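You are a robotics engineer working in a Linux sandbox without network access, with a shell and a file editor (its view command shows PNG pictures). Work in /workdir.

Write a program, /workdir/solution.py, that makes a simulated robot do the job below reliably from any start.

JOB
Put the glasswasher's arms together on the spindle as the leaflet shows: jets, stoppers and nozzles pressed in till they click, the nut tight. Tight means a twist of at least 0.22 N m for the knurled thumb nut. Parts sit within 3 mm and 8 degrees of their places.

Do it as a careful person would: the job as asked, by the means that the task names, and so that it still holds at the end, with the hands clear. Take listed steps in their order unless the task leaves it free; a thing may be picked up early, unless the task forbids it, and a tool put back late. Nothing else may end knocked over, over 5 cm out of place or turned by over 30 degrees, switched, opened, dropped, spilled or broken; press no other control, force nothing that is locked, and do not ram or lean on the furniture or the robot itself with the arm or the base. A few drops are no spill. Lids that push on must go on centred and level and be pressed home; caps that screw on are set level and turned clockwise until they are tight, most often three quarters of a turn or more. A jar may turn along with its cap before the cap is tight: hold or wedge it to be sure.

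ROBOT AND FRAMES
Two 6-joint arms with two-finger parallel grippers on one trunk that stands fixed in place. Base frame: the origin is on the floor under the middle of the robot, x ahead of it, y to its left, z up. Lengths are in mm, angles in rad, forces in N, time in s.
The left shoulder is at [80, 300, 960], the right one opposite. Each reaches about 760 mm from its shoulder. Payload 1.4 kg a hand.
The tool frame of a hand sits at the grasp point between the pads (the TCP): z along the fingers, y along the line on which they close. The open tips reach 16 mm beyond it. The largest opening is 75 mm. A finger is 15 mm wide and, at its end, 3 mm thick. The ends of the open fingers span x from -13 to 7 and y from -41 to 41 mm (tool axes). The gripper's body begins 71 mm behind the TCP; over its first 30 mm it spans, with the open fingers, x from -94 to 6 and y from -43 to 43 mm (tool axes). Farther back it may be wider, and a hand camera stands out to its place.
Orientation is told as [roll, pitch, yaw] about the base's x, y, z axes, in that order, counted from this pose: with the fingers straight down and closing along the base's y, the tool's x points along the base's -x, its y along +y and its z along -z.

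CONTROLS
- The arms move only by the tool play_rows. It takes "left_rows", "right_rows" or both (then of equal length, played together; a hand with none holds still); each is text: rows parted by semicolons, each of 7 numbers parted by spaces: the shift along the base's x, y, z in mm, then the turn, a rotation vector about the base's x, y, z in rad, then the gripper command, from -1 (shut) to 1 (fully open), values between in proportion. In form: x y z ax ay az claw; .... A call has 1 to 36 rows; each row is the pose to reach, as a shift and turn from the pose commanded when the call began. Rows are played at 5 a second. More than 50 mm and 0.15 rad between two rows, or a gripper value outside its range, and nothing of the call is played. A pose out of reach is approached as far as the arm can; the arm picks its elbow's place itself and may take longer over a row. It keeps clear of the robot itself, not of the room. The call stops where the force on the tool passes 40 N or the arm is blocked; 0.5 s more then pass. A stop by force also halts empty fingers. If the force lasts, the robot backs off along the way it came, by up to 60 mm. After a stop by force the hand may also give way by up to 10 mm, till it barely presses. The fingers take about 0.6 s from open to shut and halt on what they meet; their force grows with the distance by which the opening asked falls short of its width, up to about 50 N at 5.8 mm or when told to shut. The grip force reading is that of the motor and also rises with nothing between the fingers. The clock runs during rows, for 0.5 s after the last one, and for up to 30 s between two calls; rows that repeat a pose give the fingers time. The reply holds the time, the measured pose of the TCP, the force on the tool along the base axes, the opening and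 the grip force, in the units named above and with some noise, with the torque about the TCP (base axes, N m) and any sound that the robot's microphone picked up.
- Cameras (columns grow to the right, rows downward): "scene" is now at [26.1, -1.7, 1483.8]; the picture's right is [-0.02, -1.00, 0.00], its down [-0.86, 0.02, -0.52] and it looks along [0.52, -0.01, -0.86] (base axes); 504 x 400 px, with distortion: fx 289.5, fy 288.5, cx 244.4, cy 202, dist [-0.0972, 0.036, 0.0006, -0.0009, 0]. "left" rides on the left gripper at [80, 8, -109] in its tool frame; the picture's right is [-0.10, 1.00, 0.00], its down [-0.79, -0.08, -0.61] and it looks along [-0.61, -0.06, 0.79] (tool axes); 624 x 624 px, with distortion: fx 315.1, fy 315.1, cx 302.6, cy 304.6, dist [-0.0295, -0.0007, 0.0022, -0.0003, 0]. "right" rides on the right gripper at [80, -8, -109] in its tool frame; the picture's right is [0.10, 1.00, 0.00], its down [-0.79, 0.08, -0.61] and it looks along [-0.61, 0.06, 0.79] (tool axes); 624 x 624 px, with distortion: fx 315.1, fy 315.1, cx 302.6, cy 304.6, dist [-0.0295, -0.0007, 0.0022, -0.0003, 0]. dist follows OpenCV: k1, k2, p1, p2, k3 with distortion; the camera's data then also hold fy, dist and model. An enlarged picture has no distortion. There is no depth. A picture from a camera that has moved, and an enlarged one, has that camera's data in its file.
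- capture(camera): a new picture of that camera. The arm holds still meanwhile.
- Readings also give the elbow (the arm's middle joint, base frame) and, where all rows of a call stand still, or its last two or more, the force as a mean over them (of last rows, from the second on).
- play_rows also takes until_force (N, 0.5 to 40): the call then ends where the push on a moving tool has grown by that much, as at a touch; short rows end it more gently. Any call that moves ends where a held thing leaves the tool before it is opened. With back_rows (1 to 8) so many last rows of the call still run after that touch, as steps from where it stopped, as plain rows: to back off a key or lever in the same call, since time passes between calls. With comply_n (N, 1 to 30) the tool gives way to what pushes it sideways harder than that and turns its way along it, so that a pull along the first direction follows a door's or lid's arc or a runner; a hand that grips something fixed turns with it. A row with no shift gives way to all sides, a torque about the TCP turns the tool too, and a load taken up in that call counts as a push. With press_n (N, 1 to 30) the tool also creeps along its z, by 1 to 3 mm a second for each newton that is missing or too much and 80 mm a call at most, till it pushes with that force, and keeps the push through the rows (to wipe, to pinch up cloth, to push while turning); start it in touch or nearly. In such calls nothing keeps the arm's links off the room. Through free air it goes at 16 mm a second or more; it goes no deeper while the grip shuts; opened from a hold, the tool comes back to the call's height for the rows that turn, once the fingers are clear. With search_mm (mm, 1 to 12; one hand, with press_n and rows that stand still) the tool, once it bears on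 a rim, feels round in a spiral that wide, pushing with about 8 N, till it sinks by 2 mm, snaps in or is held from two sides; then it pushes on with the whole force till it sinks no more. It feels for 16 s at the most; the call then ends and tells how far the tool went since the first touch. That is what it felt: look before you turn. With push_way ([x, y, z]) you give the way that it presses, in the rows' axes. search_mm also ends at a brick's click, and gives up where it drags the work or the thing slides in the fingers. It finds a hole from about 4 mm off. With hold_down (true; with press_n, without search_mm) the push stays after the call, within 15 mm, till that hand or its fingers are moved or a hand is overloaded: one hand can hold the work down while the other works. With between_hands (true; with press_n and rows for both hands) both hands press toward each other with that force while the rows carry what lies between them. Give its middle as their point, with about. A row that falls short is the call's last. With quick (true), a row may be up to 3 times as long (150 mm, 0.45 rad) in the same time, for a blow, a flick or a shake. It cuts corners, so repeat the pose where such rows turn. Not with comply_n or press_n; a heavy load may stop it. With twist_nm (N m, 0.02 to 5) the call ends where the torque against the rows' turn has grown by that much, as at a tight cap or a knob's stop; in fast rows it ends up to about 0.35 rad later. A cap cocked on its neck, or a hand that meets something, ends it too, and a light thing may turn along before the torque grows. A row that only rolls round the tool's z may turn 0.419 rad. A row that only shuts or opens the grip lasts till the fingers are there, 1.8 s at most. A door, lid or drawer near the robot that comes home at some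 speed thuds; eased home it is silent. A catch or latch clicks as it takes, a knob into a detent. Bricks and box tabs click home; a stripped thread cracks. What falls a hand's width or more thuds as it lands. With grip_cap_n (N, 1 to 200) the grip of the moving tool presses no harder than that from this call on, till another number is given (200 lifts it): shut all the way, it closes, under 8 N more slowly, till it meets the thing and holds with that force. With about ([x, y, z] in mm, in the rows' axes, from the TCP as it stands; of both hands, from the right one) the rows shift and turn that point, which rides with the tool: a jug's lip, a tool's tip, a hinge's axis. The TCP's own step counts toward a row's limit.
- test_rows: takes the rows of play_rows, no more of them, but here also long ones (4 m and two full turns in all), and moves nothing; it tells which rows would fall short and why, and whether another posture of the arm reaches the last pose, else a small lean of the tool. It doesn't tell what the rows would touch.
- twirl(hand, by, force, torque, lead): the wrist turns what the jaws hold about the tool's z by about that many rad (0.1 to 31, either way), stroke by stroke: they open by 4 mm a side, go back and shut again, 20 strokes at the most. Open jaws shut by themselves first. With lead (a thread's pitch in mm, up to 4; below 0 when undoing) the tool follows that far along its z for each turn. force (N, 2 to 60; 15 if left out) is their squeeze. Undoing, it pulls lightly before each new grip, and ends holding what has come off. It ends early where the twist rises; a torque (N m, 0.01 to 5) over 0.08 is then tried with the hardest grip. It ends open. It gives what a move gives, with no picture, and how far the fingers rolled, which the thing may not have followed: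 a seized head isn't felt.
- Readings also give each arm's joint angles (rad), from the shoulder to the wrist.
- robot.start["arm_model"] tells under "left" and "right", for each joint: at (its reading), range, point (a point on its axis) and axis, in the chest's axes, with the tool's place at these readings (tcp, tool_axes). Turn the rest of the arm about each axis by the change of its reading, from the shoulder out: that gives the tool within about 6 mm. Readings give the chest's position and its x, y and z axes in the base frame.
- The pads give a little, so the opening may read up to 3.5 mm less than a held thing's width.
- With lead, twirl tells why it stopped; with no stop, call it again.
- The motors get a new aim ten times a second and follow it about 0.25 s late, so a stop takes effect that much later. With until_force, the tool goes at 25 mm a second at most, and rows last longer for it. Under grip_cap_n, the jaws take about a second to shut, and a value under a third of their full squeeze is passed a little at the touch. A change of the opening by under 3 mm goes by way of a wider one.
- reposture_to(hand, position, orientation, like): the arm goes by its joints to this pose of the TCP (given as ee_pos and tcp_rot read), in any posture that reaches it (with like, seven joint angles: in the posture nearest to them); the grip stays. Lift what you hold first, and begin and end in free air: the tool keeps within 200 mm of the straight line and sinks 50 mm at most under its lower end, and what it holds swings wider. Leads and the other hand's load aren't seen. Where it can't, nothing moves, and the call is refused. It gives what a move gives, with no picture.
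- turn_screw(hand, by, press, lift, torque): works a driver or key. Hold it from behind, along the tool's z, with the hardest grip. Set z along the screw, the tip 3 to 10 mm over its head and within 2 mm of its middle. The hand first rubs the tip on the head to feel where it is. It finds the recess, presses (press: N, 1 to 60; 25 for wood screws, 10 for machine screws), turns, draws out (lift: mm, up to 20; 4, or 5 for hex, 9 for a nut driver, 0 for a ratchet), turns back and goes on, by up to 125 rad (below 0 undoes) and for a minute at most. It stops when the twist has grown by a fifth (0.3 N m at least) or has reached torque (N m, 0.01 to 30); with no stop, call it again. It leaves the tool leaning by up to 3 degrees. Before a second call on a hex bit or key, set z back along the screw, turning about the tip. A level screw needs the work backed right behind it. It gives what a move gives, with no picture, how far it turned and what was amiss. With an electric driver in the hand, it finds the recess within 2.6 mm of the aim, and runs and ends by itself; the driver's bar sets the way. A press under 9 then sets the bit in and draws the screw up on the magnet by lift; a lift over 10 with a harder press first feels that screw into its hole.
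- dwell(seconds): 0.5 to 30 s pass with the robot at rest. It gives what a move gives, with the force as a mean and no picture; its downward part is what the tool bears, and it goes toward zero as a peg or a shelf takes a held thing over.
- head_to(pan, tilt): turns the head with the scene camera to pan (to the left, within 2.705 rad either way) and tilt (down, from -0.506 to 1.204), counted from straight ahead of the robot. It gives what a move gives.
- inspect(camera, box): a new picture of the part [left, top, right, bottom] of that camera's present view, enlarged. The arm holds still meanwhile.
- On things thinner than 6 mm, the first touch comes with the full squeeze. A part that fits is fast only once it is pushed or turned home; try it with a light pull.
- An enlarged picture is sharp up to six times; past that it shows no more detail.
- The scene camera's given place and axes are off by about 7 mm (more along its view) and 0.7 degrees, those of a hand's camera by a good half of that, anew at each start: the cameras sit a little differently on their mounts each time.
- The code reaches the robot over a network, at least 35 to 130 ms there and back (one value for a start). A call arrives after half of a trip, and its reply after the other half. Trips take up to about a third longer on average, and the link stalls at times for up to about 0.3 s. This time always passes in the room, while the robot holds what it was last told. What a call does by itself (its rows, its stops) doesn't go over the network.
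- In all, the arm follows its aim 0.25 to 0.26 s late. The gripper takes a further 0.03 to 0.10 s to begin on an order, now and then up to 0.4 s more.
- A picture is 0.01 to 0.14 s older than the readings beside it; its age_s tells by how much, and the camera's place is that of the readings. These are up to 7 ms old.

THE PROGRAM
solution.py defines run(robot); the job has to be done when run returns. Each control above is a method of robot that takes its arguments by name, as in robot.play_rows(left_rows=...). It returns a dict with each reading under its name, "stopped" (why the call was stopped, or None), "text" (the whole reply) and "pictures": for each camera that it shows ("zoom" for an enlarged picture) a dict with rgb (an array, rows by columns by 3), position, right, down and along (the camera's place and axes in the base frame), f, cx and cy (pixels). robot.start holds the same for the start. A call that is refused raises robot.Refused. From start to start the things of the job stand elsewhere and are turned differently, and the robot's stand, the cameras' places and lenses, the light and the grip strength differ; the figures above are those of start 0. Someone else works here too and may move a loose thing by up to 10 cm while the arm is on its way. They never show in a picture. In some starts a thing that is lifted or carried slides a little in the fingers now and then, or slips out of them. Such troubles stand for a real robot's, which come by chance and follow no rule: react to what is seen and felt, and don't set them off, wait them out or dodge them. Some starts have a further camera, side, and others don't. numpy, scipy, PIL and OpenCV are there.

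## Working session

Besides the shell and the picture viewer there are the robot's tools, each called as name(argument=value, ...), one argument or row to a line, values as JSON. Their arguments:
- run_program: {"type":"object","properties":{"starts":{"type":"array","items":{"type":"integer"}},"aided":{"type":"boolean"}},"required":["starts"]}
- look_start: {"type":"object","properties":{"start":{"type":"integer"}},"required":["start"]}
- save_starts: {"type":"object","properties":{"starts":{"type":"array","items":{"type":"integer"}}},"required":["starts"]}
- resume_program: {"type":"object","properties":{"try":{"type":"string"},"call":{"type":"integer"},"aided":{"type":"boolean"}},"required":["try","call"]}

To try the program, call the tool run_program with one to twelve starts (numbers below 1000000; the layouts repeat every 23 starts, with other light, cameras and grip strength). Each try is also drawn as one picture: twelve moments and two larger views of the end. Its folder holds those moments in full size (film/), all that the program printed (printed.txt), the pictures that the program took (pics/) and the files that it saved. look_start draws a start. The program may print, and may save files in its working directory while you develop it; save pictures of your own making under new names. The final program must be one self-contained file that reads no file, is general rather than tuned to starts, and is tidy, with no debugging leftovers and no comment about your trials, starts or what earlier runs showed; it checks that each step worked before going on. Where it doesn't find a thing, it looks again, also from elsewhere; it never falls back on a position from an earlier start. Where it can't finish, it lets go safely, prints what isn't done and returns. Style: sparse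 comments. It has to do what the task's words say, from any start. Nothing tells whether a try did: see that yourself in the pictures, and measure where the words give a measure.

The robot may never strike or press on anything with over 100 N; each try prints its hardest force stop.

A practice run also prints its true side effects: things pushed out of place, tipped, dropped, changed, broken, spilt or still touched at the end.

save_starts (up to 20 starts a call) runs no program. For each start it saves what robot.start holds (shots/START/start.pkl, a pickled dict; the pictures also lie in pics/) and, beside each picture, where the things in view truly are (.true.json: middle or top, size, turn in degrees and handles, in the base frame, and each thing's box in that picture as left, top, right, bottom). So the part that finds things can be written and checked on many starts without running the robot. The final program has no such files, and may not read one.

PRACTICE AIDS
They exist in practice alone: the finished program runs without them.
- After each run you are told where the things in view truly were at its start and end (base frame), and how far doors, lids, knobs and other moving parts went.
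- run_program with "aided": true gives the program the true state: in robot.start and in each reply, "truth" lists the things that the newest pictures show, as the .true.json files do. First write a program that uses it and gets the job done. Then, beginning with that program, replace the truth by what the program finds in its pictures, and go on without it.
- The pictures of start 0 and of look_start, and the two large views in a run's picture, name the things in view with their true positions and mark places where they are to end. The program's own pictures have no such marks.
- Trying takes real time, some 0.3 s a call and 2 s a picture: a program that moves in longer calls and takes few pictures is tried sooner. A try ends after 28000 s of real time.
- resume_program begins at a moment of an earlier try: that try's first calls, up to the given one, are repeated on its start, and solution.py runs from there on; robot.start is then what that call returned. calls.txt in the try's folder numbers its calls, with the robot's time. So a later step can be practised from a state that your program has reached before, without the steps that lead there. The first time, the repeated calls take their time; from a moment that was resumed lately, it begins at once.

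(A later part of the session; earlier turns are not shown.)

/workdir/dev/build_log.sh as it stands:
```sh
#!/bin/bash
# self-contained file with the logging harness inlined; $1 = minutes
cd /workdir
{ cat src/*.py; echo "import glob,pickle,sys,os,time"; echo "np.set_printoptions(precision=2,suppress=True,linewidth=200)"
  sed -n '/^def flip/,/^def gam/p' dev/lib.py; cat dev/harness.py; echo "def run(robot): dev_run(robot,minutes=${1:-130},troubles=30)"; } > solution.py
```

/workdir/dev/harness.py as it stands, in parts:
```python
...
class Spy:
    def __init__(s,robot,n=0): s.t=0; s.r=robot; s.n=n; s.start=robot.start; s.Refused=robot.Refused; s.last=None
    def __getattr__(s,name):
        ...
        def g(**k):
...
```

```bash
cd /workdir; timeout 300 python3 dev/mock.py 0.1 040_start7:3; cp -r src /tmp/src_042
```

```text
runs/040_start7/keep/0056_step.pkl 3 ok robot 1457s calls 611 cpu 162s left 0 snapped 12 turns 6.2
```

run_program(
  starts=[20,21,22,23,24,25,27,28,34,40,72,78],
  aided=false,
)

```text
start 20: the program ran to its end; ended at 162 s after 71 calls; force stops 0; side effects: arm bush1 is still touched; picture: runs/042_start20/film.png
truly, at the start (base frame, mm): plastic wash arm middle [539.0, 179.0, 753.0], turned -1.0 degrees; spacer sleeve middle [434.0, 54.0, 755.0], turned 66.0 degrees; steel rinse arm middle [527.0, 255.0, 751.0], turned -1.0 degrees; bearing bush middle [492.0, 341.0, 746.0], turned 154.0 degrees; bearing bush middle [679.0, 91.0, 746.0], turned 64.0 degrees; knurled thumb nut middle [675.0, -224.0, 749.0], turned -65.0 degrees; yellow wash jet middle [554.0, -522.0, 751.0], turned -164.0 degrees; blue wash jet middle [397.0, -418.0, 751.0], turned 128.0 degrees; blue wash jet middle [536.0, -221.0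, 751.0], turned 23.0 degrees; blue wash jet middle [489.0, -144.0, 751.0], turned 98.0 degrees; blue wash jet middle [353.0, -145.0, 751.0], turned -133.0 degrees; yellow wash jet middle [521.0, 40.0, 756.0], turned 107.0 degrees; end stopper middle [583.0, -170.0, 749.0], turned 153.0 degrees; end stopper middle [414.0, -466.0, 749.0], turned -65.0 degrees; red rinse nozzle middle [543.0, -143.0, 756.0], turned -65.0 degrees; red rinse nozzle middle [374.0, -375.0, 751.0], turned 162.0 degrees
truly, at the end (base frame, mm): plastic wash arm middle [539.0, 179.0, 753.0], turned -1.0 degrees; spacer sleeve middle [434.0, 54.0, 755.0], turned 66.0 degrees; steel rinse arm middle [527.0, 255.0, 751.0], turned -1.0 degrees; bearing bush middle [492.0, 341.0, 746.0], turned 154.0 degrees; bearing bush middle [548.0, -51.0, 883.0], turned 18.0 degrees; knurled thumb nut middle [675.0, -224.0, 749.0], turned -65.0 degrees; yellow wash jet middle [554.0, -522.0, 751.0], turned -164.0 degrees; blue wash jet middle [397.0, -418.0, 751.0], turned 128.0 degrees; blue wash jet middle [536.0, -221.0, 751.0], turned 23.0 degrees; blue wash jet middle [489.0, -144.0, 751.0], turned 98.0 degrees; blue wash jet middle [353.0, -145.0, 751.0], turned -133.0 degrees; yellow wash jet middle [521.0, 40.0, 756.0], turned 107.0 degrees; end stopper middle [583.0, -170.0, 749.0], turned 153.0 degrees; end stopper middle [414.0, -466.0, 749.0], turned -65.0 degrees; red rinse nozzle middle [543.0, -143.0, 756.0], turned -65.0 degrees; red rinse nozzle middle [374.0, -375.0, 751.0], turned 162.0 degrees

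start 21: the program ran to its end; ended at 167 s after 74 calls; force stops 0; side effects: arm bush1 is still touched; picture: runs/042_start21/film.png
truly, at the start (base frame, mm): plastic wash arm middle [546.0, 89.0, 753.0], turned -1.0 degrees; spacer sleeve middle [613.0, 279.0, 755.0], turned -8.0 degrees; steel rinse arm middle [492.0, 199.0, 751.0], turned -1.0 degrees; bearing bush middle [461.0, 315.0, 746.0], turned 160.0 degrees; bearing bush middle [378.0, -15.0, 746.0], turned -150.0 degrees; knurled thumb nut middle [646.0, -242.0, 749.0], turned 7.0 degrees; yellow wash jet middle [629.0, -295.0, 751.0], turned -57.0 degrees; blue wash jet middle [372.0, -257.0, 751.0], turned 113.0 degrees; blue wash jet middle [434.0, -275.0, 751.0], turned 104.0 degrees; blue wash jet middle [650.0, -428.0, 751.0], turned -116.0 degrees; blue wash jet middle [563.0, -584.0, 751.0], turned -125.0 degrees; yellow wash jet middle [641.0, -53.0, 751.0], turned 14.0 degrees; end stopper middle [415.0, -549.0, 749.0], turned -10.0 degrees; end stopper middle [358.0, -382.0, 749.0], turned -119.0 degrees; red rinse nozzle middle [387.0, -143.0, 751.0], turned -138.0 degrees; red rinse nozzle middle [524.0, -160.0, 756.0], turned 46.0 degrees
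truly, at the end (base frame, mm): plastic wash arm middle [546.0, 89.0, 753.0], turned -1.0 degrees; spacer sleeve middle [613.0, 279.0, 755.0], turned -8.0 degrees; steel rinse arm middle [492.0, 199.0, 751.0], turned -1.0 degrees; bearing bush middle [461.0, 315.0, 746.0], turned 160.0 degrees; bearing bush middle [547.0, -98.0, 885.0], turned -165.0 degrees; knurled thumb nut middle [646.0, -242.0, 749.0], turned 7.0 degrees; yellow wash jet middle [629.0, -295.0, 751.0], turned -57.0 degrees; blue wash jet middle [372.0, -257.0, 751.0], turned 113.0 degrees; blue wash jet middle [434.0, -275.0, 751.0], turned 104.0 degrees; blue wash jet middle [650.0, -428.0, 751.0], turned -116.0 degrees; blue wash jet middle [563.0, -584.0, 751.0], turned -125.0 degrees; yellow wash jet middle [641.0, -53.0, 751.0], turned 14.0 degrees; end stopper middle [415.0, -549.0, 749.0], turned -10.0 degrees; end stopper middle [358.0, -382.0, 749.0], turned -119.0 degrees; red rinse nozzle middle [387.0, -143.0, 751.0], turned -138.0 degrees; red rinse nozzle middle [524.0, -160.0, 756.0], turned 46.0 degrees

start 22: the program ran to its end; ended at 161 s after 71 calls; force stops 0; side effects: arm bush1 is still touched; picture: runs/042_start22/film.png
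truly, at the start (base frame, mm): plastic wash arm middle [505.0, 283.0, 753.0], turned -2.0 degrees; spacer sleeve middle [673.0, 150.0, 755.0], turned -120.0 degrees; steel rinse arm middle [675.0, 524.0, 751.0], turned 87.0 degrees; bearing bush middle [336.0, 386.0, 746.0], turned -36.0 degrees; bearing bush middle [469.0, 427.0, 746.0], turned 35.0 degrees; knurled thumb nut middle [372.0, 102.0, 749.0], turned 60.0 degrees; yellow wash jet middle [517.0, -105.0, 751.0], turned 8.0 degrees; blue wash jet middle [615.0, -140.0, 751.0], turned 18.0 degrees; blue wash jet middle [425.0, -429.0, 751.0], turned 128.0 degrees; blue wash jet middle [319.0, -52.0, 751.0], turned -106.0 degrees; blue wash jet middle [463.0, -18.0, 748.0], turned 111.0 degrees; yellow wash jet middle [354.0, -80.0, 751.0], turned -22.0 degrees; end stopper middle [382.0, -228.0, 749.0], turned 177.0 degrees; end stopper middle [517.0, -437.0, 749.0], turned 92.0 degrees; red rinse nozzle middle [666.0, 102.0, 751.0], turned -66.0 degrees; red rinse nozzle middle [381.0, -309.0, 751.0], turned -29.0 degrees
truly, at the end (base frame, mm): plastic wash arm middle [505.0, 283.0, 753.0], turned -2.0 degrees; spacer sleeve middle [673.0, 150.0, 755.0], turned -120.0 degrees; steel rinse arm middle [675.0, 524.0, 751.0], turned 87.0 degrees; bearing bush middle [336.0, 386.0, 746.0], turned -36.0 degrees; bearing bush middle [547.0, 48.0, 882.0], turned -11.0 degrees; knurled thumb nut middle [372.0, 102.0, 749.0], turned 60.0 degrees; yellow wash jet middle [517.0, -105.0, 751.0], turned 8.0 degrees; blue wash jet middle [615.0, -140.0, 751.0], turned 18.0 degrees; blue wash jet middle [425.0, -429.0, 751.0], turned 128.0 degrees; blue wash jet middle [319.0, -52.0, 751.0], turned -106.0 degrees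; blue wash jet middle [463.0, -18.0, 748.0], turned 111.0 degrees; yellow wash jet middle [354.0, -80.0, 751.0], turned -22.0 degrees; end stopper middle [382.0, -228.0, 749.0], turned 177.0 degrees; end stopper middle [517.0, -437.0, 749.0], turned 92.0 degrees; red rinse nozzle middle [381.0, -309.0, 751.0], turned -29.0 degrees; red rinse nozzle middle [546.0, -27.0, 756.0], turned 116.0 degrees

start 23: the program ran to its end; ended at 163 s after 71 calls; force stops 0; side effects: arm bush1 is still touched; picture: runs/042_start23/film.png
truly, at the start (base frame, mm): plastic wash arm middle [500.0, 148.0, 753.0], turned 8.0 degrees; spacer sleeve middle [442.0, 440.0, 755.0], turned -74.0 degrees; steel rinse arm middle [630.0, 358.0, 751.0], turned 77.0 degrees; bearing bush middle [511.0, 372.0, 746.0], turned -94.0 degrees; bearing bush middle [513.0, 267.0, 746.0], turned 79.0 degrees; knurled thumb nut middle [637.0, -158.0, 749.0], turned -1.0 degrees; yellow wash jet middle [621.0, -502.0, 751.0], turned -176.0 degrees; blue wash jet middle [364.0, -14.0, 751.0], turned -28.0 degrees; blue wash jet middle [359.0, -335.0, 751.0], turned 13.0 degrees; blue wash jet middle [500.0, -256.0, 751.0], turned -88.0 degrees; blue wash jet middle [386.0, -474.0, 751.0], turned 69.0 degrees; yellow wash jet middle [639.0, -398.0, 751.0], turned -26.0 degrees; end stopper middle [456.0, -219.0, 749.0], turned 151.0 degrees; end stopper middle [482.0, -534.0, 749.0], turned 93.0 degrees; red rinse nozzle middle [381.0, -75.0, 751.0], turned -131.0 degrees; red rinse nozzle middle [340.0, -251.0, 751.0], turned -149.0 degrees
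truly, at the end (base frame, mm): plastic wash arm middle [500.0, 148.0, 753.0], turned 8.0 degrees; spacer sleeve middle [442.0, 440.0, 755.0], turned -74.0 degrees; steel rinse arm middle [630.0, 358.0, 751.0], turned 77.0 degrees; bearing bush middle [511.0, 372.0, 746.0], turned -94.0 degrees; bearing bush middle [546.0, -50.0, 884.0], turned 48.0 degrees; knurled thumb nut middle [637.0, -158.0, 749.0], turned -1.0 degrees; yellow wash jet middle [621.0, -502.0, 751.0], turned -176.0 degrees; blue wash jet middle [364.0, -14.0, 751.0], turned -28.0 degrees; blue wash jet middle [359.0, -335.0, 751.0], turned 13.0 degrees; blue wash jet middle [500.0, -256.0, 751.0], turned -88.0 degrees; blue wash jet middle [386.0, -474.0, 751.0], turned 69.0 degrees; yellow wash jet middle [639.0, -398.0, 751.0], turned -26.0 degrees; end stopper middle [456.0, -219.0, 749.0], turned 151.0 degrees; end stopper middle [482.0, -534.0, 749.0], turned 93.0 degrees; red rinse nozzle middle [381.0, -75.0, 751.0], turned -131.0 degrees; red rinse nozzle middle [340.0, -251.0, 751.0], turned -149.0 degrees

start 24: the program ran to its end; ended at 161 s after 73 calls; force stops 0; side effects: arm bush1 is still touched; picture: runs/042_start24/film.png
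truly, at the start (base frame, mm): plastic wash arm middle [528.0, 250.0, 753.0], turned -20.0 degrees; spacer sleeve middle [439.0, 446.0, 755.0], turned -108.0 degrees; steel rinse arm middle [499.0, 371.0, 751.0], turned -1.0 degrees; bearing bush middle [554.0, 532.0, 746.0], turned 179.0 degrees; bearing bush middle [553.0, 441.0, 746.0], turned -78.0 degrees; knurled thumb nut middle [390.0, 49.0, 749.0], turned 100.0 degrees; yellow wash jet middle [587.0, -124.0, 751.0], turned 111.0 degrees; blue wash jet middle [544.0, 0.0, 756.0], turned -17.0 degrees; blue wash jet middle [470.0, -385.0, 751.0], turned 32.0 degrees; blue wash jet middle [394.0, -104.0, 751.0], turned 54.0 degrees; blue wash jet middle [602.0, -378.0, 751.0], turned 165.0 degrees; yellow wash jet middle [644.0, -412.0, 751.0], turned -87.0 degrees; end stopper middle [422.0, -298.0, 749.0], turned 22.0 degrees; end stopper middle [630.0, -173.0, 749.0], turned 125.0 degrees; red rinse nozzle middle [509.0, 90.0, 751.0], turned 160.0 degrees; red rinse nozzle middle [622.0, -57.0, 751.0], turned 51.0 degrees
truly, at the end (base frame, mm): plastic wash arm middle [528.0, 250.0, 753.0], turned -20.0 degrees; steel rinse arm middle [499.0, 371.0, 751.0], turned -1.0 degrees; bearing bush middle [547.0, 48.0, 883.0], turned -123.0 degrees; knurled thumb nut middle [390.0, 49.0, 749.0], turned 100.0 degrees; yellow wash jet middle [587.0, -124.0, 751.0], turned 111.0 degrees; blue wash jet middle [544.0, 0.0, 756.0], turned -17.0 degrees; blue wash jet middle [470.0, -385.0, 751.0], turned 32.0 degrees; blue wash jet middle [394.0, -104.0, 751.0], turned 54.0 degrees; blue wash jet middle [602.0, -378.0, 751.0], turned 165.0 degrees; yellow wash jet middle [644.0, -412.0, 751.0], turned -87.0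 degrees; end stopper middle [422.0, -298.0, 749.0], turned 22.0 degrees; end stopper middle [630.0, -173.0, 749.0], turned 125.0 degrees; red rinse nozzle middle [509.0, 90.0, 751.0], turned 160.0 degrees; red rinse nozzle middle [622.0, -57.0, 751.0], turned 51.0 degrees; red rinse nozzle middle [382.0, -322.0, 751.0], turned -95.0 degrees; red rinse nozzle middle [508.0, -380.0, 751.0], turned -133.0 degrees

start 25: the program ran to its end; ended at 167 s after 75 calls; force stops 0; side effects: arm bush1 is still touched; picture: runs/042_start25/film.png
truly, at the start (base frame, mm): plastic wash arm middle [521.0, 443.0, 753.0], turned 0.0 degrees; spacer sleeve middle [682.0, 84.0, 755.0], turned -121.0 degrees; steel rinse arm middle [507.0, 206.0, 751.0], turned -44.0 degrees; bearing bush middle [433.0, 368.0, 746.0], turned -80.0 degrees; bearing bush middle [347.0, 111.0, 746.0], turned 153.0 degrees; knurled thumb nut middle [396.0, 35.0, 749.0], turned 88.0 degrees; yellow wash jet middle [415.0, -395.0, 751.0], turned 150.0 degrees; blue wash jet middle [374.0, -303.0, 751.0], turned 167.0 degrees; blue wash jet middle [474.0, -45.0, 756.0], turned 147.0 degrees; blue wash jet middle [535.0, -221.0, 751.0], turned -59.0 degrees; blue wash jet middle [320.0, -184.0, 751.0], turned -109.0 degrees; yellow wash jet middle [596.0, 27.0, 751.0], turned 53.0 degrees; end stopper middle [638.0, -507.0, 749.0], turned -39.0 degrees; end stopper middle [615.0, -209.0, 749.0], turned -54.0 degrees; red rinse nozzle middle [493.0, 35.0, 751.0], turned 151.0 degrees; red rinse nozzle middle [345.0, -86.0, 751.0], turned 66.0 degrees
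truly, at the end (base frame, mm): plastic wash arm middle [521.0, 443.0, 753.0], turned 0.0 degrees; spacer sleeve middle [682.0, 84.0, 755.0], turned -121.0 degrees; steel rinse arm middle [507.0, 206.0, 751.0], turned -44.0 degrees; bearing bush middle [433.0, 368.0, 746.0], turned -80.0 degrees; bearing bush middle [546.0, -50.0, 880.0], turned 123.0 degrees; knurled thumb nut middle [396.0, 35.0, 749.0], turned 88.0 degrees; yellow wash jet middle [415.0, -395.0, 751.0], turned 150.0 degrees; blue wash jet middle [374.0, -303.0, 751.0], turned 167.0 degrees; blue wash jet middle [474.0, -45.0, 756.0], turned 147.0 degrees; blue wash jet middle [320.0, -184.0, 751.0], turned -109.0 degrees; yellow wash jet middle [596.0, 27.0, 751.0], turned 53.0 degrees; end stopper middle [638.0, -507.0, 749.0], turned -39.0 degrees; end stopper middle [615.0, -209.0, 749.0], turned -54.0 degrees; red rinse nozzle middle [493.0, 35.0, 751.0], turned 151.0 degrees; red rinse nozzle middle [345.0, -86.0, 751.0], turned 66.0 degrees; red rinse nozzle middle [647.0, -459.0, 751.0], turned -101.0 degrees

start 27: the program ran to its end; ended at 165 s after 74 calls; force stops 0; side effects: arm bush0 is still touched; picture: runs/042_start27/film.png
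truly, at the start (base frame, mm): plastic wash arm middle [557.0, 188.0, 753.0], turned -2.0 degrees; spacer sleeve middle [350.0, -22.0, 755.0], turned 22.0 degrees; steel rinse arm middle [708.0, 376.0, 751.0], turned -107.0 degrees; bearing bush middle [363.0, 86.0, 746.0], turned 94.0 degrees; bearing bush middle [537.0, 417.0, 746.0], turned 139.0 degrees; knurled thumb nut middle [384.0, -280.0, 749.0], turned 133.0 degrees; yellow wash jet middle [462.0, -197.0, 751.0], turned 27.0 degrees; blue wash jet middle [611.0, 2.0, 751.0], turned -28.0 degrees; blue wash jet middle [348.0, -229.0, 751.0], turned 142.0 degrees; blue wash jet middle [529.0, -169.0, 756.0], turned 175.0 degrees; blue wash jet middle [476.0, -528.0, 751.0], turned -59.0 degrees; yellow wash jet middle [633.0, -241.0, 751.0], turned 104.0 degrees; end stopper middle [516.0, -502.0, 749.0], turned 176.0 degrees; end stopper middle [612.0, -509.0, 749.0], turned -166.0 degrees; red rinse nozzle middle [413.0, -65.0, 751.0], turned -133.0 degrees; red rinse nozzle middle [673.0, -406.0, 751.0], turned -169.0 degrees
truly, at the end (base frame, mm): plastic wash arm middle [557.0, 188.0, 753.0], turned -2.0 degrees; spacer sleeve middle [350.0, -22.0, 755.0], turned 22.0 degrees; steel rinse arm middle [708.0, 376.0, 751.0], turned -107.0 degrees; bearing bush middle [547.0, -49.0, 880.0], turned 64.0 degrees; bearing bush middle [537.0, 417.0, 746.0], turned 139.0 degrees; knurled thumb nut middle [384.0, -280.0, 749.0], turned 133.0 degrees; yellow wash jet middle [462.0, -197.0, 751.0], turned 27.0 degrees; blue wash jet middle [611.0, 2.0, 751.0], turned -28.0 degrees; blue wash jet middle [348.0, -229.0, 751.0], turned 142.0 degrees; blue wash jet middle [529.0, -169.0, 756.0], turned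 175.0 degrees; blue wash jet middle [476.0, -528.0, 751.0], turned -59.0 degrees; yellow wash jet middle [633.0, -241.0, 751.0], turned 104.0 degrees; end stopper middle [516.0, -502.0, 749.0], turned 176.0 degrees; end stopper middle [612.0, -509.0, 749.0], turned -166.0 degrees; red rinse nozzle middle [413.0, -65.0, 751.0], turned -133.0 degrees; red rinse nozzle middle [673.0, -406.0, 751.0], turned -169.0 degrees

start 28: the program ran to its end; ended at 173 s after 76 calls; force stops 0; side effects: arm bush0 is still touched; picture: runs/042_start28/film.png
truly, at the start (base frame, mm): plastic wash arm middle [589.0, 39.0, 753.0], turned -166.0 degrees; spacer sleeve middle [642.0, 196.0, 755.0], turned 6.0 degrees; steel rinse arm middle [441.0, 142.0, 751.0], turned 179.0 degrees; bearing bush middle [377.0, 229.0, 746.0], turned -87.0 degrees; bearing bush middle [412.0, 289.0, 746.0], turned 91.0 degrees; knurled thumb nut middle [644.0, -308.0, 749.0], turned 69.0 degrees; yellow wash jet middle [600.0, -525.0, 751.0], turned -90.0 degrees; blue wash jet middle [369.0, -144.0, 751.0], turned -50.0 degrees; blue wash jet middle [479.0, -241.0, 753.0], turned 135.0 degrees; blue wash jet middle [541.0, -672.0, 751.0], turned -51.0 degrees; blue wash jet middle [603.0, -576.0, 751.0], turned -6.0 degrees; yellow wash jet middle [282.0, -316.0, 751.0], turned 115.0 degrees; end stopper middle [553.0, -282.0, 749.0], turned 163.0 degrees; end stopper middle [431.0, -279.0, 749.0], turned -60.0 degrees; red rinse nozzle middle [599.0, -441.0, 751.0], turned -180.0 degrees; red rinse nozzle middle [420.0, -675.0, 751.0], turned -124.0 degrees
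truly, at the end (base frame, mm): plastic wash arm middle [589.0, 39.0, 753.0], turned -166.0 degrees; spacer sleeve middle [642.0, 196.0, 755.0], turned 6.0 degrees; steel rinse arm middle [441.0, 142.0, 751.0], turned 179.0 degrees; bearing bush middle [496.0, -200.0, 881.0], turned -132.0 degrees; bearing bush middle [412.0, 289.0, 746.0], turned 91.0 degrees; knurled thumb nut middle [644.0, -308.0, 749.0], turned 69.0 degrees; yellow wash jet middle [600.0, -525.0, 751.0], turned -90.0 degrees; blue wash jet middle [369.0, -144.0, 751.0], turned -50.0 degrees; blue wash jet middle [479.0, -241.0, 753.0], turned 135.0 degrees; blue wash jet middle [541.0, -672.0, 751.0], turned -51.0 degrees; blue wash jet middle [603.0, -576.0, 751.0], turned -6.0 degrees; yellow wash jet middle [282.0, -316.0, 751.0], turned 115.0 degrees; end stopper middle [553.0, -282.0, 749.0], turned 163.0 degrees; end stopper middle [431.0, -279.0, 749.0], turned -60.0 degrees; red rinse nozzle middle [420.0, -675.0, 751.0], turned -124.0 degrees; leaflet middle [815.0, -298.0, 873.0], turned -80.0 degrees

start 34: the program ran to its end; ended at 166 s after 74 calls; force stops 0; side effects: arm bush1 is still touched; picture: runs/042_start34/film.png
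truly, at the start (base frame, mm): plastic wash arm middle [550.0, 238.0, 753.0], turned -175.0 degrees; spacer sleeve middle [375.0, 141.0, 755.0], turned -68.0 degrees; steel rinse arm middle [545.0, 352.0, 751.0], turned 15.0 degrees; bearing bush middle [442.0, 467.0, 746.0], turned -87.0 degrees; bearing bush middle [378.0, 18.0, 746.0], turned -127.0 degrees; knurled thumb nut middle [411.0, -85.0, 749.0], turned -14.0 degrees; yellow wash jet middle [396.0, -297.0, 751.0], turned -161.0 degrees; blue wash jet middle [486.0, 67.0, 751.0], turned 5.0 degrees; blue wash jet middle [404.0, -466.0, 751.0], turned 35.0 degrees; blue wash jet middle [617.0, -366.0, 751.0], turned -68.0 degrees; blue wash jet middle [652.0, -298.0, 751.0], turned -91.0 degrees; yellow wash jet middle [434.0, -265.0, 763.0], turned -2.0 degrees; end stopper middle [427.0, -146.0, 749.0], turned 131.0 degrees; end stopper middle [605.0, -487.0, 749.0], turned 77.0 degrees; red rinse nozzle middle [572.0, -86.0, 756.0], turned -138.0 degrees; red rinse nozzle middle [339.0, -232.0, 751.0], turned 114.0 degrees
truly, at the end (base frame, mm): plastic wash arm middle [550.0, 238.0, 753.0], turned -175.0 degrees; spacer sleeve middle [375.0, 141.0, 755.0], turned -68.0 degrees; steel rinse arm middle [545.0, 352.0, 751.0], turned 15.0 degrees; bearing bush middle [442.0, 467.0, 746.0], turned -87.0 degrees; bearing bush middle [546.0, 0.0, 881.0], turned -142.0 degrees; knurled thumb nut middle [411.0, -85.0, 749.0], turned -14.0 degrees; yellow wash jet middle [396.0, -297.0, 751.0], turned -161.0 degrees; blue wash jet middle [486.0, 67.0, 751.0], turned 5.0 degrees; blue wash jet middle [404.0, -466.0, 751.0], turned 35.0 degrees; yellow wash jet middle [434.0, -265.0, 763.0], turned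 -2.0 degrees; end stopper middle [427.0, -146.0, 749.0], turned 131.0 degrees; red rinse nozzle middle [572.0, -86.0, 756.0], turned -138.0 degrees; red rinse nozzle middle [339.0, -232.0, 751.0], turned 114.0 degrees; red rinse nozzle middle [349.0, -142.0, 751.0], turned -52.0 degrees; red rinse nozzle middle [575.0, -169.0, 751.0], turned -94.0 degrees; leaflet middle [860.0, -119.0, 873.0], turned -86.0 degrees

start 40: the program ran to its end; ended at 161 s after 71 calls; force stops 0; side effects: arm bush1 is still touched; picture: runs/042_start40/film.png
truly, at the start (base frame, mm): plastic wash arm middle [342.0, 66.0, 753.0], turned -88.0 degrees; spacer sleeve middle [645.0, 138.0, 755.0], turned -16.0 degrees; steel rinse arm middle [547.0, 307.0, 751.0], turned -16.0 degrees; bearing bush middle [419.0, 155.0, 746.0], turned 11.0 degrees; bearing bush middle [453.0, 446.0, 746.0], turned -33.0 degrees; knurled thumb nut middle [353.0, -407.0, 749.0], turned 103.0 degrees; yellow wash jet middle [396.0, -323.0, 751.0], turned -167.0 degrees; blue wash jet middle [554.0, 34.0, 756.0], turned 31.0 degrees; blue wash jet middle [640.0, -126.0, 751.0], turned -116.0 degrees; blue wash jet middle [404.0, -471.0, 751.0], turned 92.0 degrees; blue wash jet middle [515.0, -181.0, 751.0], turned -88.0 degrees; yellow wash jet middle [397.0, -83.0, 751.0], turned -49.0 degrees; end stopper middle [644.0, -296.0, 749.0], turned 156.0 degrees; end stopper middle [397.0, -177.0, 749.0], turned -134.0 degrees; red rinse nozzle middle [478.0, 59.0, 751.0], turned 168.0 degrees; red rinse nozzle middle [456.0, -74.0, 751.0], turned -25.0 degrees
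truly, at the end (base frame, mm): plastic wash arm middle [342.0, 66.0, 753.0], turned -88.0 degrees; spacer sleeve middle [645.0, 138.0, 755.0], turned -16.0 degrees; steel rinse arm middle [547.0, 307.0, 751.0], turned -16.0 degrees; bearing bush middle [419.0, 155.0, 746.0], turned 11.0 degrees; bearing bush middle [545.0, -2.0, 880.0], turned -77.0 degrees; knurled thumb nut middle [353.0, -407.0, 749.0], turned 103.0 degrees; yellow wash jet middle [396.0, -323.0, 751.0], turned -167.0 degrees; blue wash jet middle [554.0, 34.0, 756.0], turned 31.0 degrees; blue wash jet middle [640.0, -126.0, 751.0], turned -116.0 degrees; blue wash jet middle [404.0, -471.0, 751.0], turned 92.0 degrees; blue wash jet middle [515.0, -181.0, 751.0], turned -88.0 degrees; yellow wash jet middle [397.0, -83.0, 751.0], turned -49.0 degrees; end stopper middle [644.0, -296.0, 749.0], turned 156.0 degrees; end stopper middle [397.0, -177.0, 749.0], turned -134.0 degrees; red rinse nozzle middle [478.0, 59.0, 751.0], turned 168.0 degrees; red rinse nozzle middle [456.0, -74.0, 751.0], turned -25.0 degrees

start 72: the program ran to its end; ended at 174 s after 77 calls; force stops 0; side effects: arm bush0 is still touched; picture: runs/042_start72/film.png
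truly, at the start (base frame, mm): plastic wash arm middle [554.0, 251.0, 753.0], turned 1.0 degrees; spacer sleeve middle [414.0, 367.0, 755.0], turned -168.0 degrees; steel rinse arm middle [587.0, 337.0, 751.0], turned 6.0 degrees; bearing bush middle [494.0, 176.0, 746.0], turned 94.0 degrees; bearing bush middle [608.0, 417.0, 746.0], turned -32.0 degrees; knurled thumb nut middle [427.0, 133.0, 749.0], turned 167.0 degrees; yellow wash jet middle [375.0, -77.0, 751.0], turned 88.0 degrees; blue wash jet middle [587.0, -84.0, 756.0], turned 103.0 degrees; blue wash jet middle [405.0, -11.0, 751.0], turned -65.0 degrees; blue wash jet middle [669.0, -376.0, 751.0], turned 100.0 degrees; blue wash jet middle [578.0, -450.0, 751.0], turned 176.0 degrees; yellow wash jet middle [421.0, -307.0, 751.0], turned -162.0 degrees; end stopper middle [464.0, -234.0, 749.0], turned -154.0 degrees; end stopper middle [509.0, -475.0, 749.0], turned -137.0 degrees; red rinse nozzle middle [439.0, -437.0, 751.0], turned -74.0 degrees; red rinse nozzle middle [486.0, -42.0, 751.0], turned 30.0 degrees
truly, at the end (base frame, mm): plastic wash arm middle [554.0, 251.0, 753.0], turned 1.0 degrees; spacer sleeve middle [414.0, 367.0, 755.0], turned -168.0 degrees; steel rinse arm middle [587.0, 337.0, 751.0], turned 6.0 degrees; bearing bush middle [597.0, 1.0, 886.0], turned 109.0 degrees; bearing bush middle [608.0, 417.0, 746.0], turned -32.0 degrees; knurled thumb nut middle [427.0, 133.0, 749.0], turned 167.0 degrees; yellow wash jet middle [375.0, -77.0, 751.0], turned 88.0 degrees; blue wash jet middle [587.0, -84.0, 756.0], turned 103.0 degrees; blue wash jet middle [405.0, -11.0, 751.0], turned -65.0 degrees; blue wash jet middle [669.0, -376.0, 751.0], turned 100.0 degrees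; blue wash jet middle [578.0, -450.0, 751.0], turned 176.0 degrees; yellow wash jet middle [421.0, -307.0, 751.0], turned -162.0 degrees; end stopper middle [464.0, -234.0, 749.0], turned -154.0 degrees; end stopper middle [509.0, -475.0, 749.0], turned -137.0 degrees; red rinse nozzle middle [439.0, -437.0, 751.0], turned -74.0 degrees; red rinse nozzle middle [486.0, -42.0, 751.0], turned 30.0 degrees

start 78: the program ran to its end; ended at 169 s after 77 calls; force stops 0; side effects: arm bush1 is still touched; picture: runs/042_start78/film.png
truly, at the start (base frame, mm): plastic wash arm middle [562.0, 79.0, 753.0], turned 5.0 degrees; spacer sleeve middle [479.0, 161.0, 755.0], turned -154.0 degrees; steel rinse arm middle [493.0, 263.0, 751.0], turned 159.0 degrees; bearing bush middle [371.0, -15.0, 746.0], turned 73.0 degrees; bearing bush middle [468.0, -61.0, 746.0], turned -110.0 degrees; knurled thumb nut middle [378.0, -107.0, 749.0], turned -71.0 degrees; yellow wash jet middle [547.0, -267.0, 756.0], turned -9.0 degrees; blue wash jet middle [650.0, -157.0, 756.0], turned -41.0 degrees; blue wash jet middle [451.0, -195.0, 751.0], turned 76.0 degrees; blue wash jet middle [494.0, -619.0, 751.0], turned 28.0 degrees; blue wash jet middle [644.0, -518.0, 751.0], turned -146.0 degrees; yellow wash jet middle [418.0, -559.0, 751.0], turned -43.0 degrees; end stopper middle [378.0, -393.0, 749.0], turned -133.0 degrees; end stopper middle [387.0, -466.0, 749.0], turned 101.0 degrees; red rinse nozzle middle [392.0, -522.0, 751.0], turned 17.0 degrees; red rinse nozzle middle [542.0, -227.0, 756.0], turned 21.0 degrees
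truly, at the end (base frame, mm): plastic wash arm middle [562.0, 79.0, 753.0], turned 5.0 degrees; spacer sleeve middle [479.0, 161.0, 755.0], turned -154.0 degrees; steel rinse arm middle [493.0, 263.0, 751.0], turned 159.0 degrees; bearing bush middle [371.0, -15.0, 746.0], turned 73.0 degrees; bearing bush middle [546.0, -150.0, 883.0], turned -125.0 degrees; knurled thumb nut middle [378.0, -107.0, 749.0], turned -71.0 degrees; yellow wash jet middle [547.0, -267.0, 756.0], turned -9.0 degrees; blue wash jet middle [650.0, -157.0, 756.0], turned -41.0 degrees; blue wash jet middle [451.0, -195.0, 751.0], turned 76.0 degrees; blue wash jet middle [494.0, -619.0, 751.0], turned 28.0 degrees; blue wash jet middle [644.0, -518.0, 751.0], turned -146.0 degrees; yellow wash jet middle [418.0, -559.0, 751.0], turned -43.0 degrees; end stopper middle [378.0, -393.0, 749.0], turned -133.0 degrees; end stopper middle [387.0, -466.0, 749.0], turned 101.0 degrees; red rinse nozzle middle [392.0, -522.0, 751.0], turned 17.0 degrees; red rinse nozzle middle [542.0, -227.0, 756.0], turned 21.0 degrees
```

```bash
cd /workdir; tail -22 runs/042_start20/log.txt | cut -c1-200; grep -ah "Error" runs/042_start*/log.txt | sort | uniq -c
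```

```text
[71 t162 c84] STOP crash Traceback (most recent call last):
  File "solution.py", line 2950, in dev_run
    try: job.assemble()
         ~~~~~~~~~~~~^^
  File "solution.py", line 2825, in assemble
    self.advance(self.due)
    ~~~~~~~~~~~~^^^^^^^^^^
  File "solution.py", line 2765, in advance
    self.thread_on(hand, seat)
    ~~~~~~~~~~~~~~^^^^^^^^^^^^
  File "solution.py", line 2506, in thread_on
    pose, drop = next(self.entries(hand, seat))
                 ~~~~^^^^^^^^^^^^^^^^^^^^^^^^^^
  File "solution.py", line 2482, in entries
    truth(self, hand, seat, shift)  #dev
    ~~~~~^^^^^^^^^^^^^^^^^^^^^^^^^
  File "solution.py", line 2932, in truth
    T=[t for t in getattr(SPY[0],'truth',None) or [] if t['name']==NAMES[seat.kind.name]]
                  ^^^^^^^^^^^^^^^^^^^^^^^^^^^^^^^^^^
TypeError: 'function' object is not iterable

[71 t162 c84] END left 18 ['bush'] wall 11.43 MB 227
     12 TypeError: 'function' object is not iterable
```

```bash
cd /workdir; sed -i 's/def __init__(s,robot,n=0): s.t=0;/def __init__(s,robot,n=0): s.truth=None; s.t=0;/' dev/harness.py; grep -n "s.truth" dev/harness.py | cut -c1-120; dev/build_log.sh 135; grep -n "#dev$" src/*.py | grep -v "note(\|show(\|keep(" | cut -c1-160; python3 -c "
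import runpy; g=runpy.run_path('solution.py')
class R: start={}; Refused=Exception
g['SPY'][0]=g['Spy'](R()); print(g['truth'](None,None,None))"
```

```text
20:    def __init__(s,robot,n=0): s.truth=None; s.t=0; s.r=robot; s.n=n; s.start=robot.start; s.Refused=robot.Refused; s
30:            if 'truth' in out: s.truth=out['truth']
src/g_arm.py:120:        LAGS.append((self.side, start, self.motors, way, lag, step, free, self.ahead.copy(), self.behind.copy()))  #dev
src/i_finding.py:168:                thing.share = share  #dev
src/l_watch.py:122:        known = len(self.scene.things)  #dev
src/n_job.py:91:            truth(self, hand, seat, shift)  #dev
src/n_job.py:107:            self.aim(hand, host, solids, point)  #dev
src/n_job.py:158:        truth(self, hand, seat)  #dev
None
```

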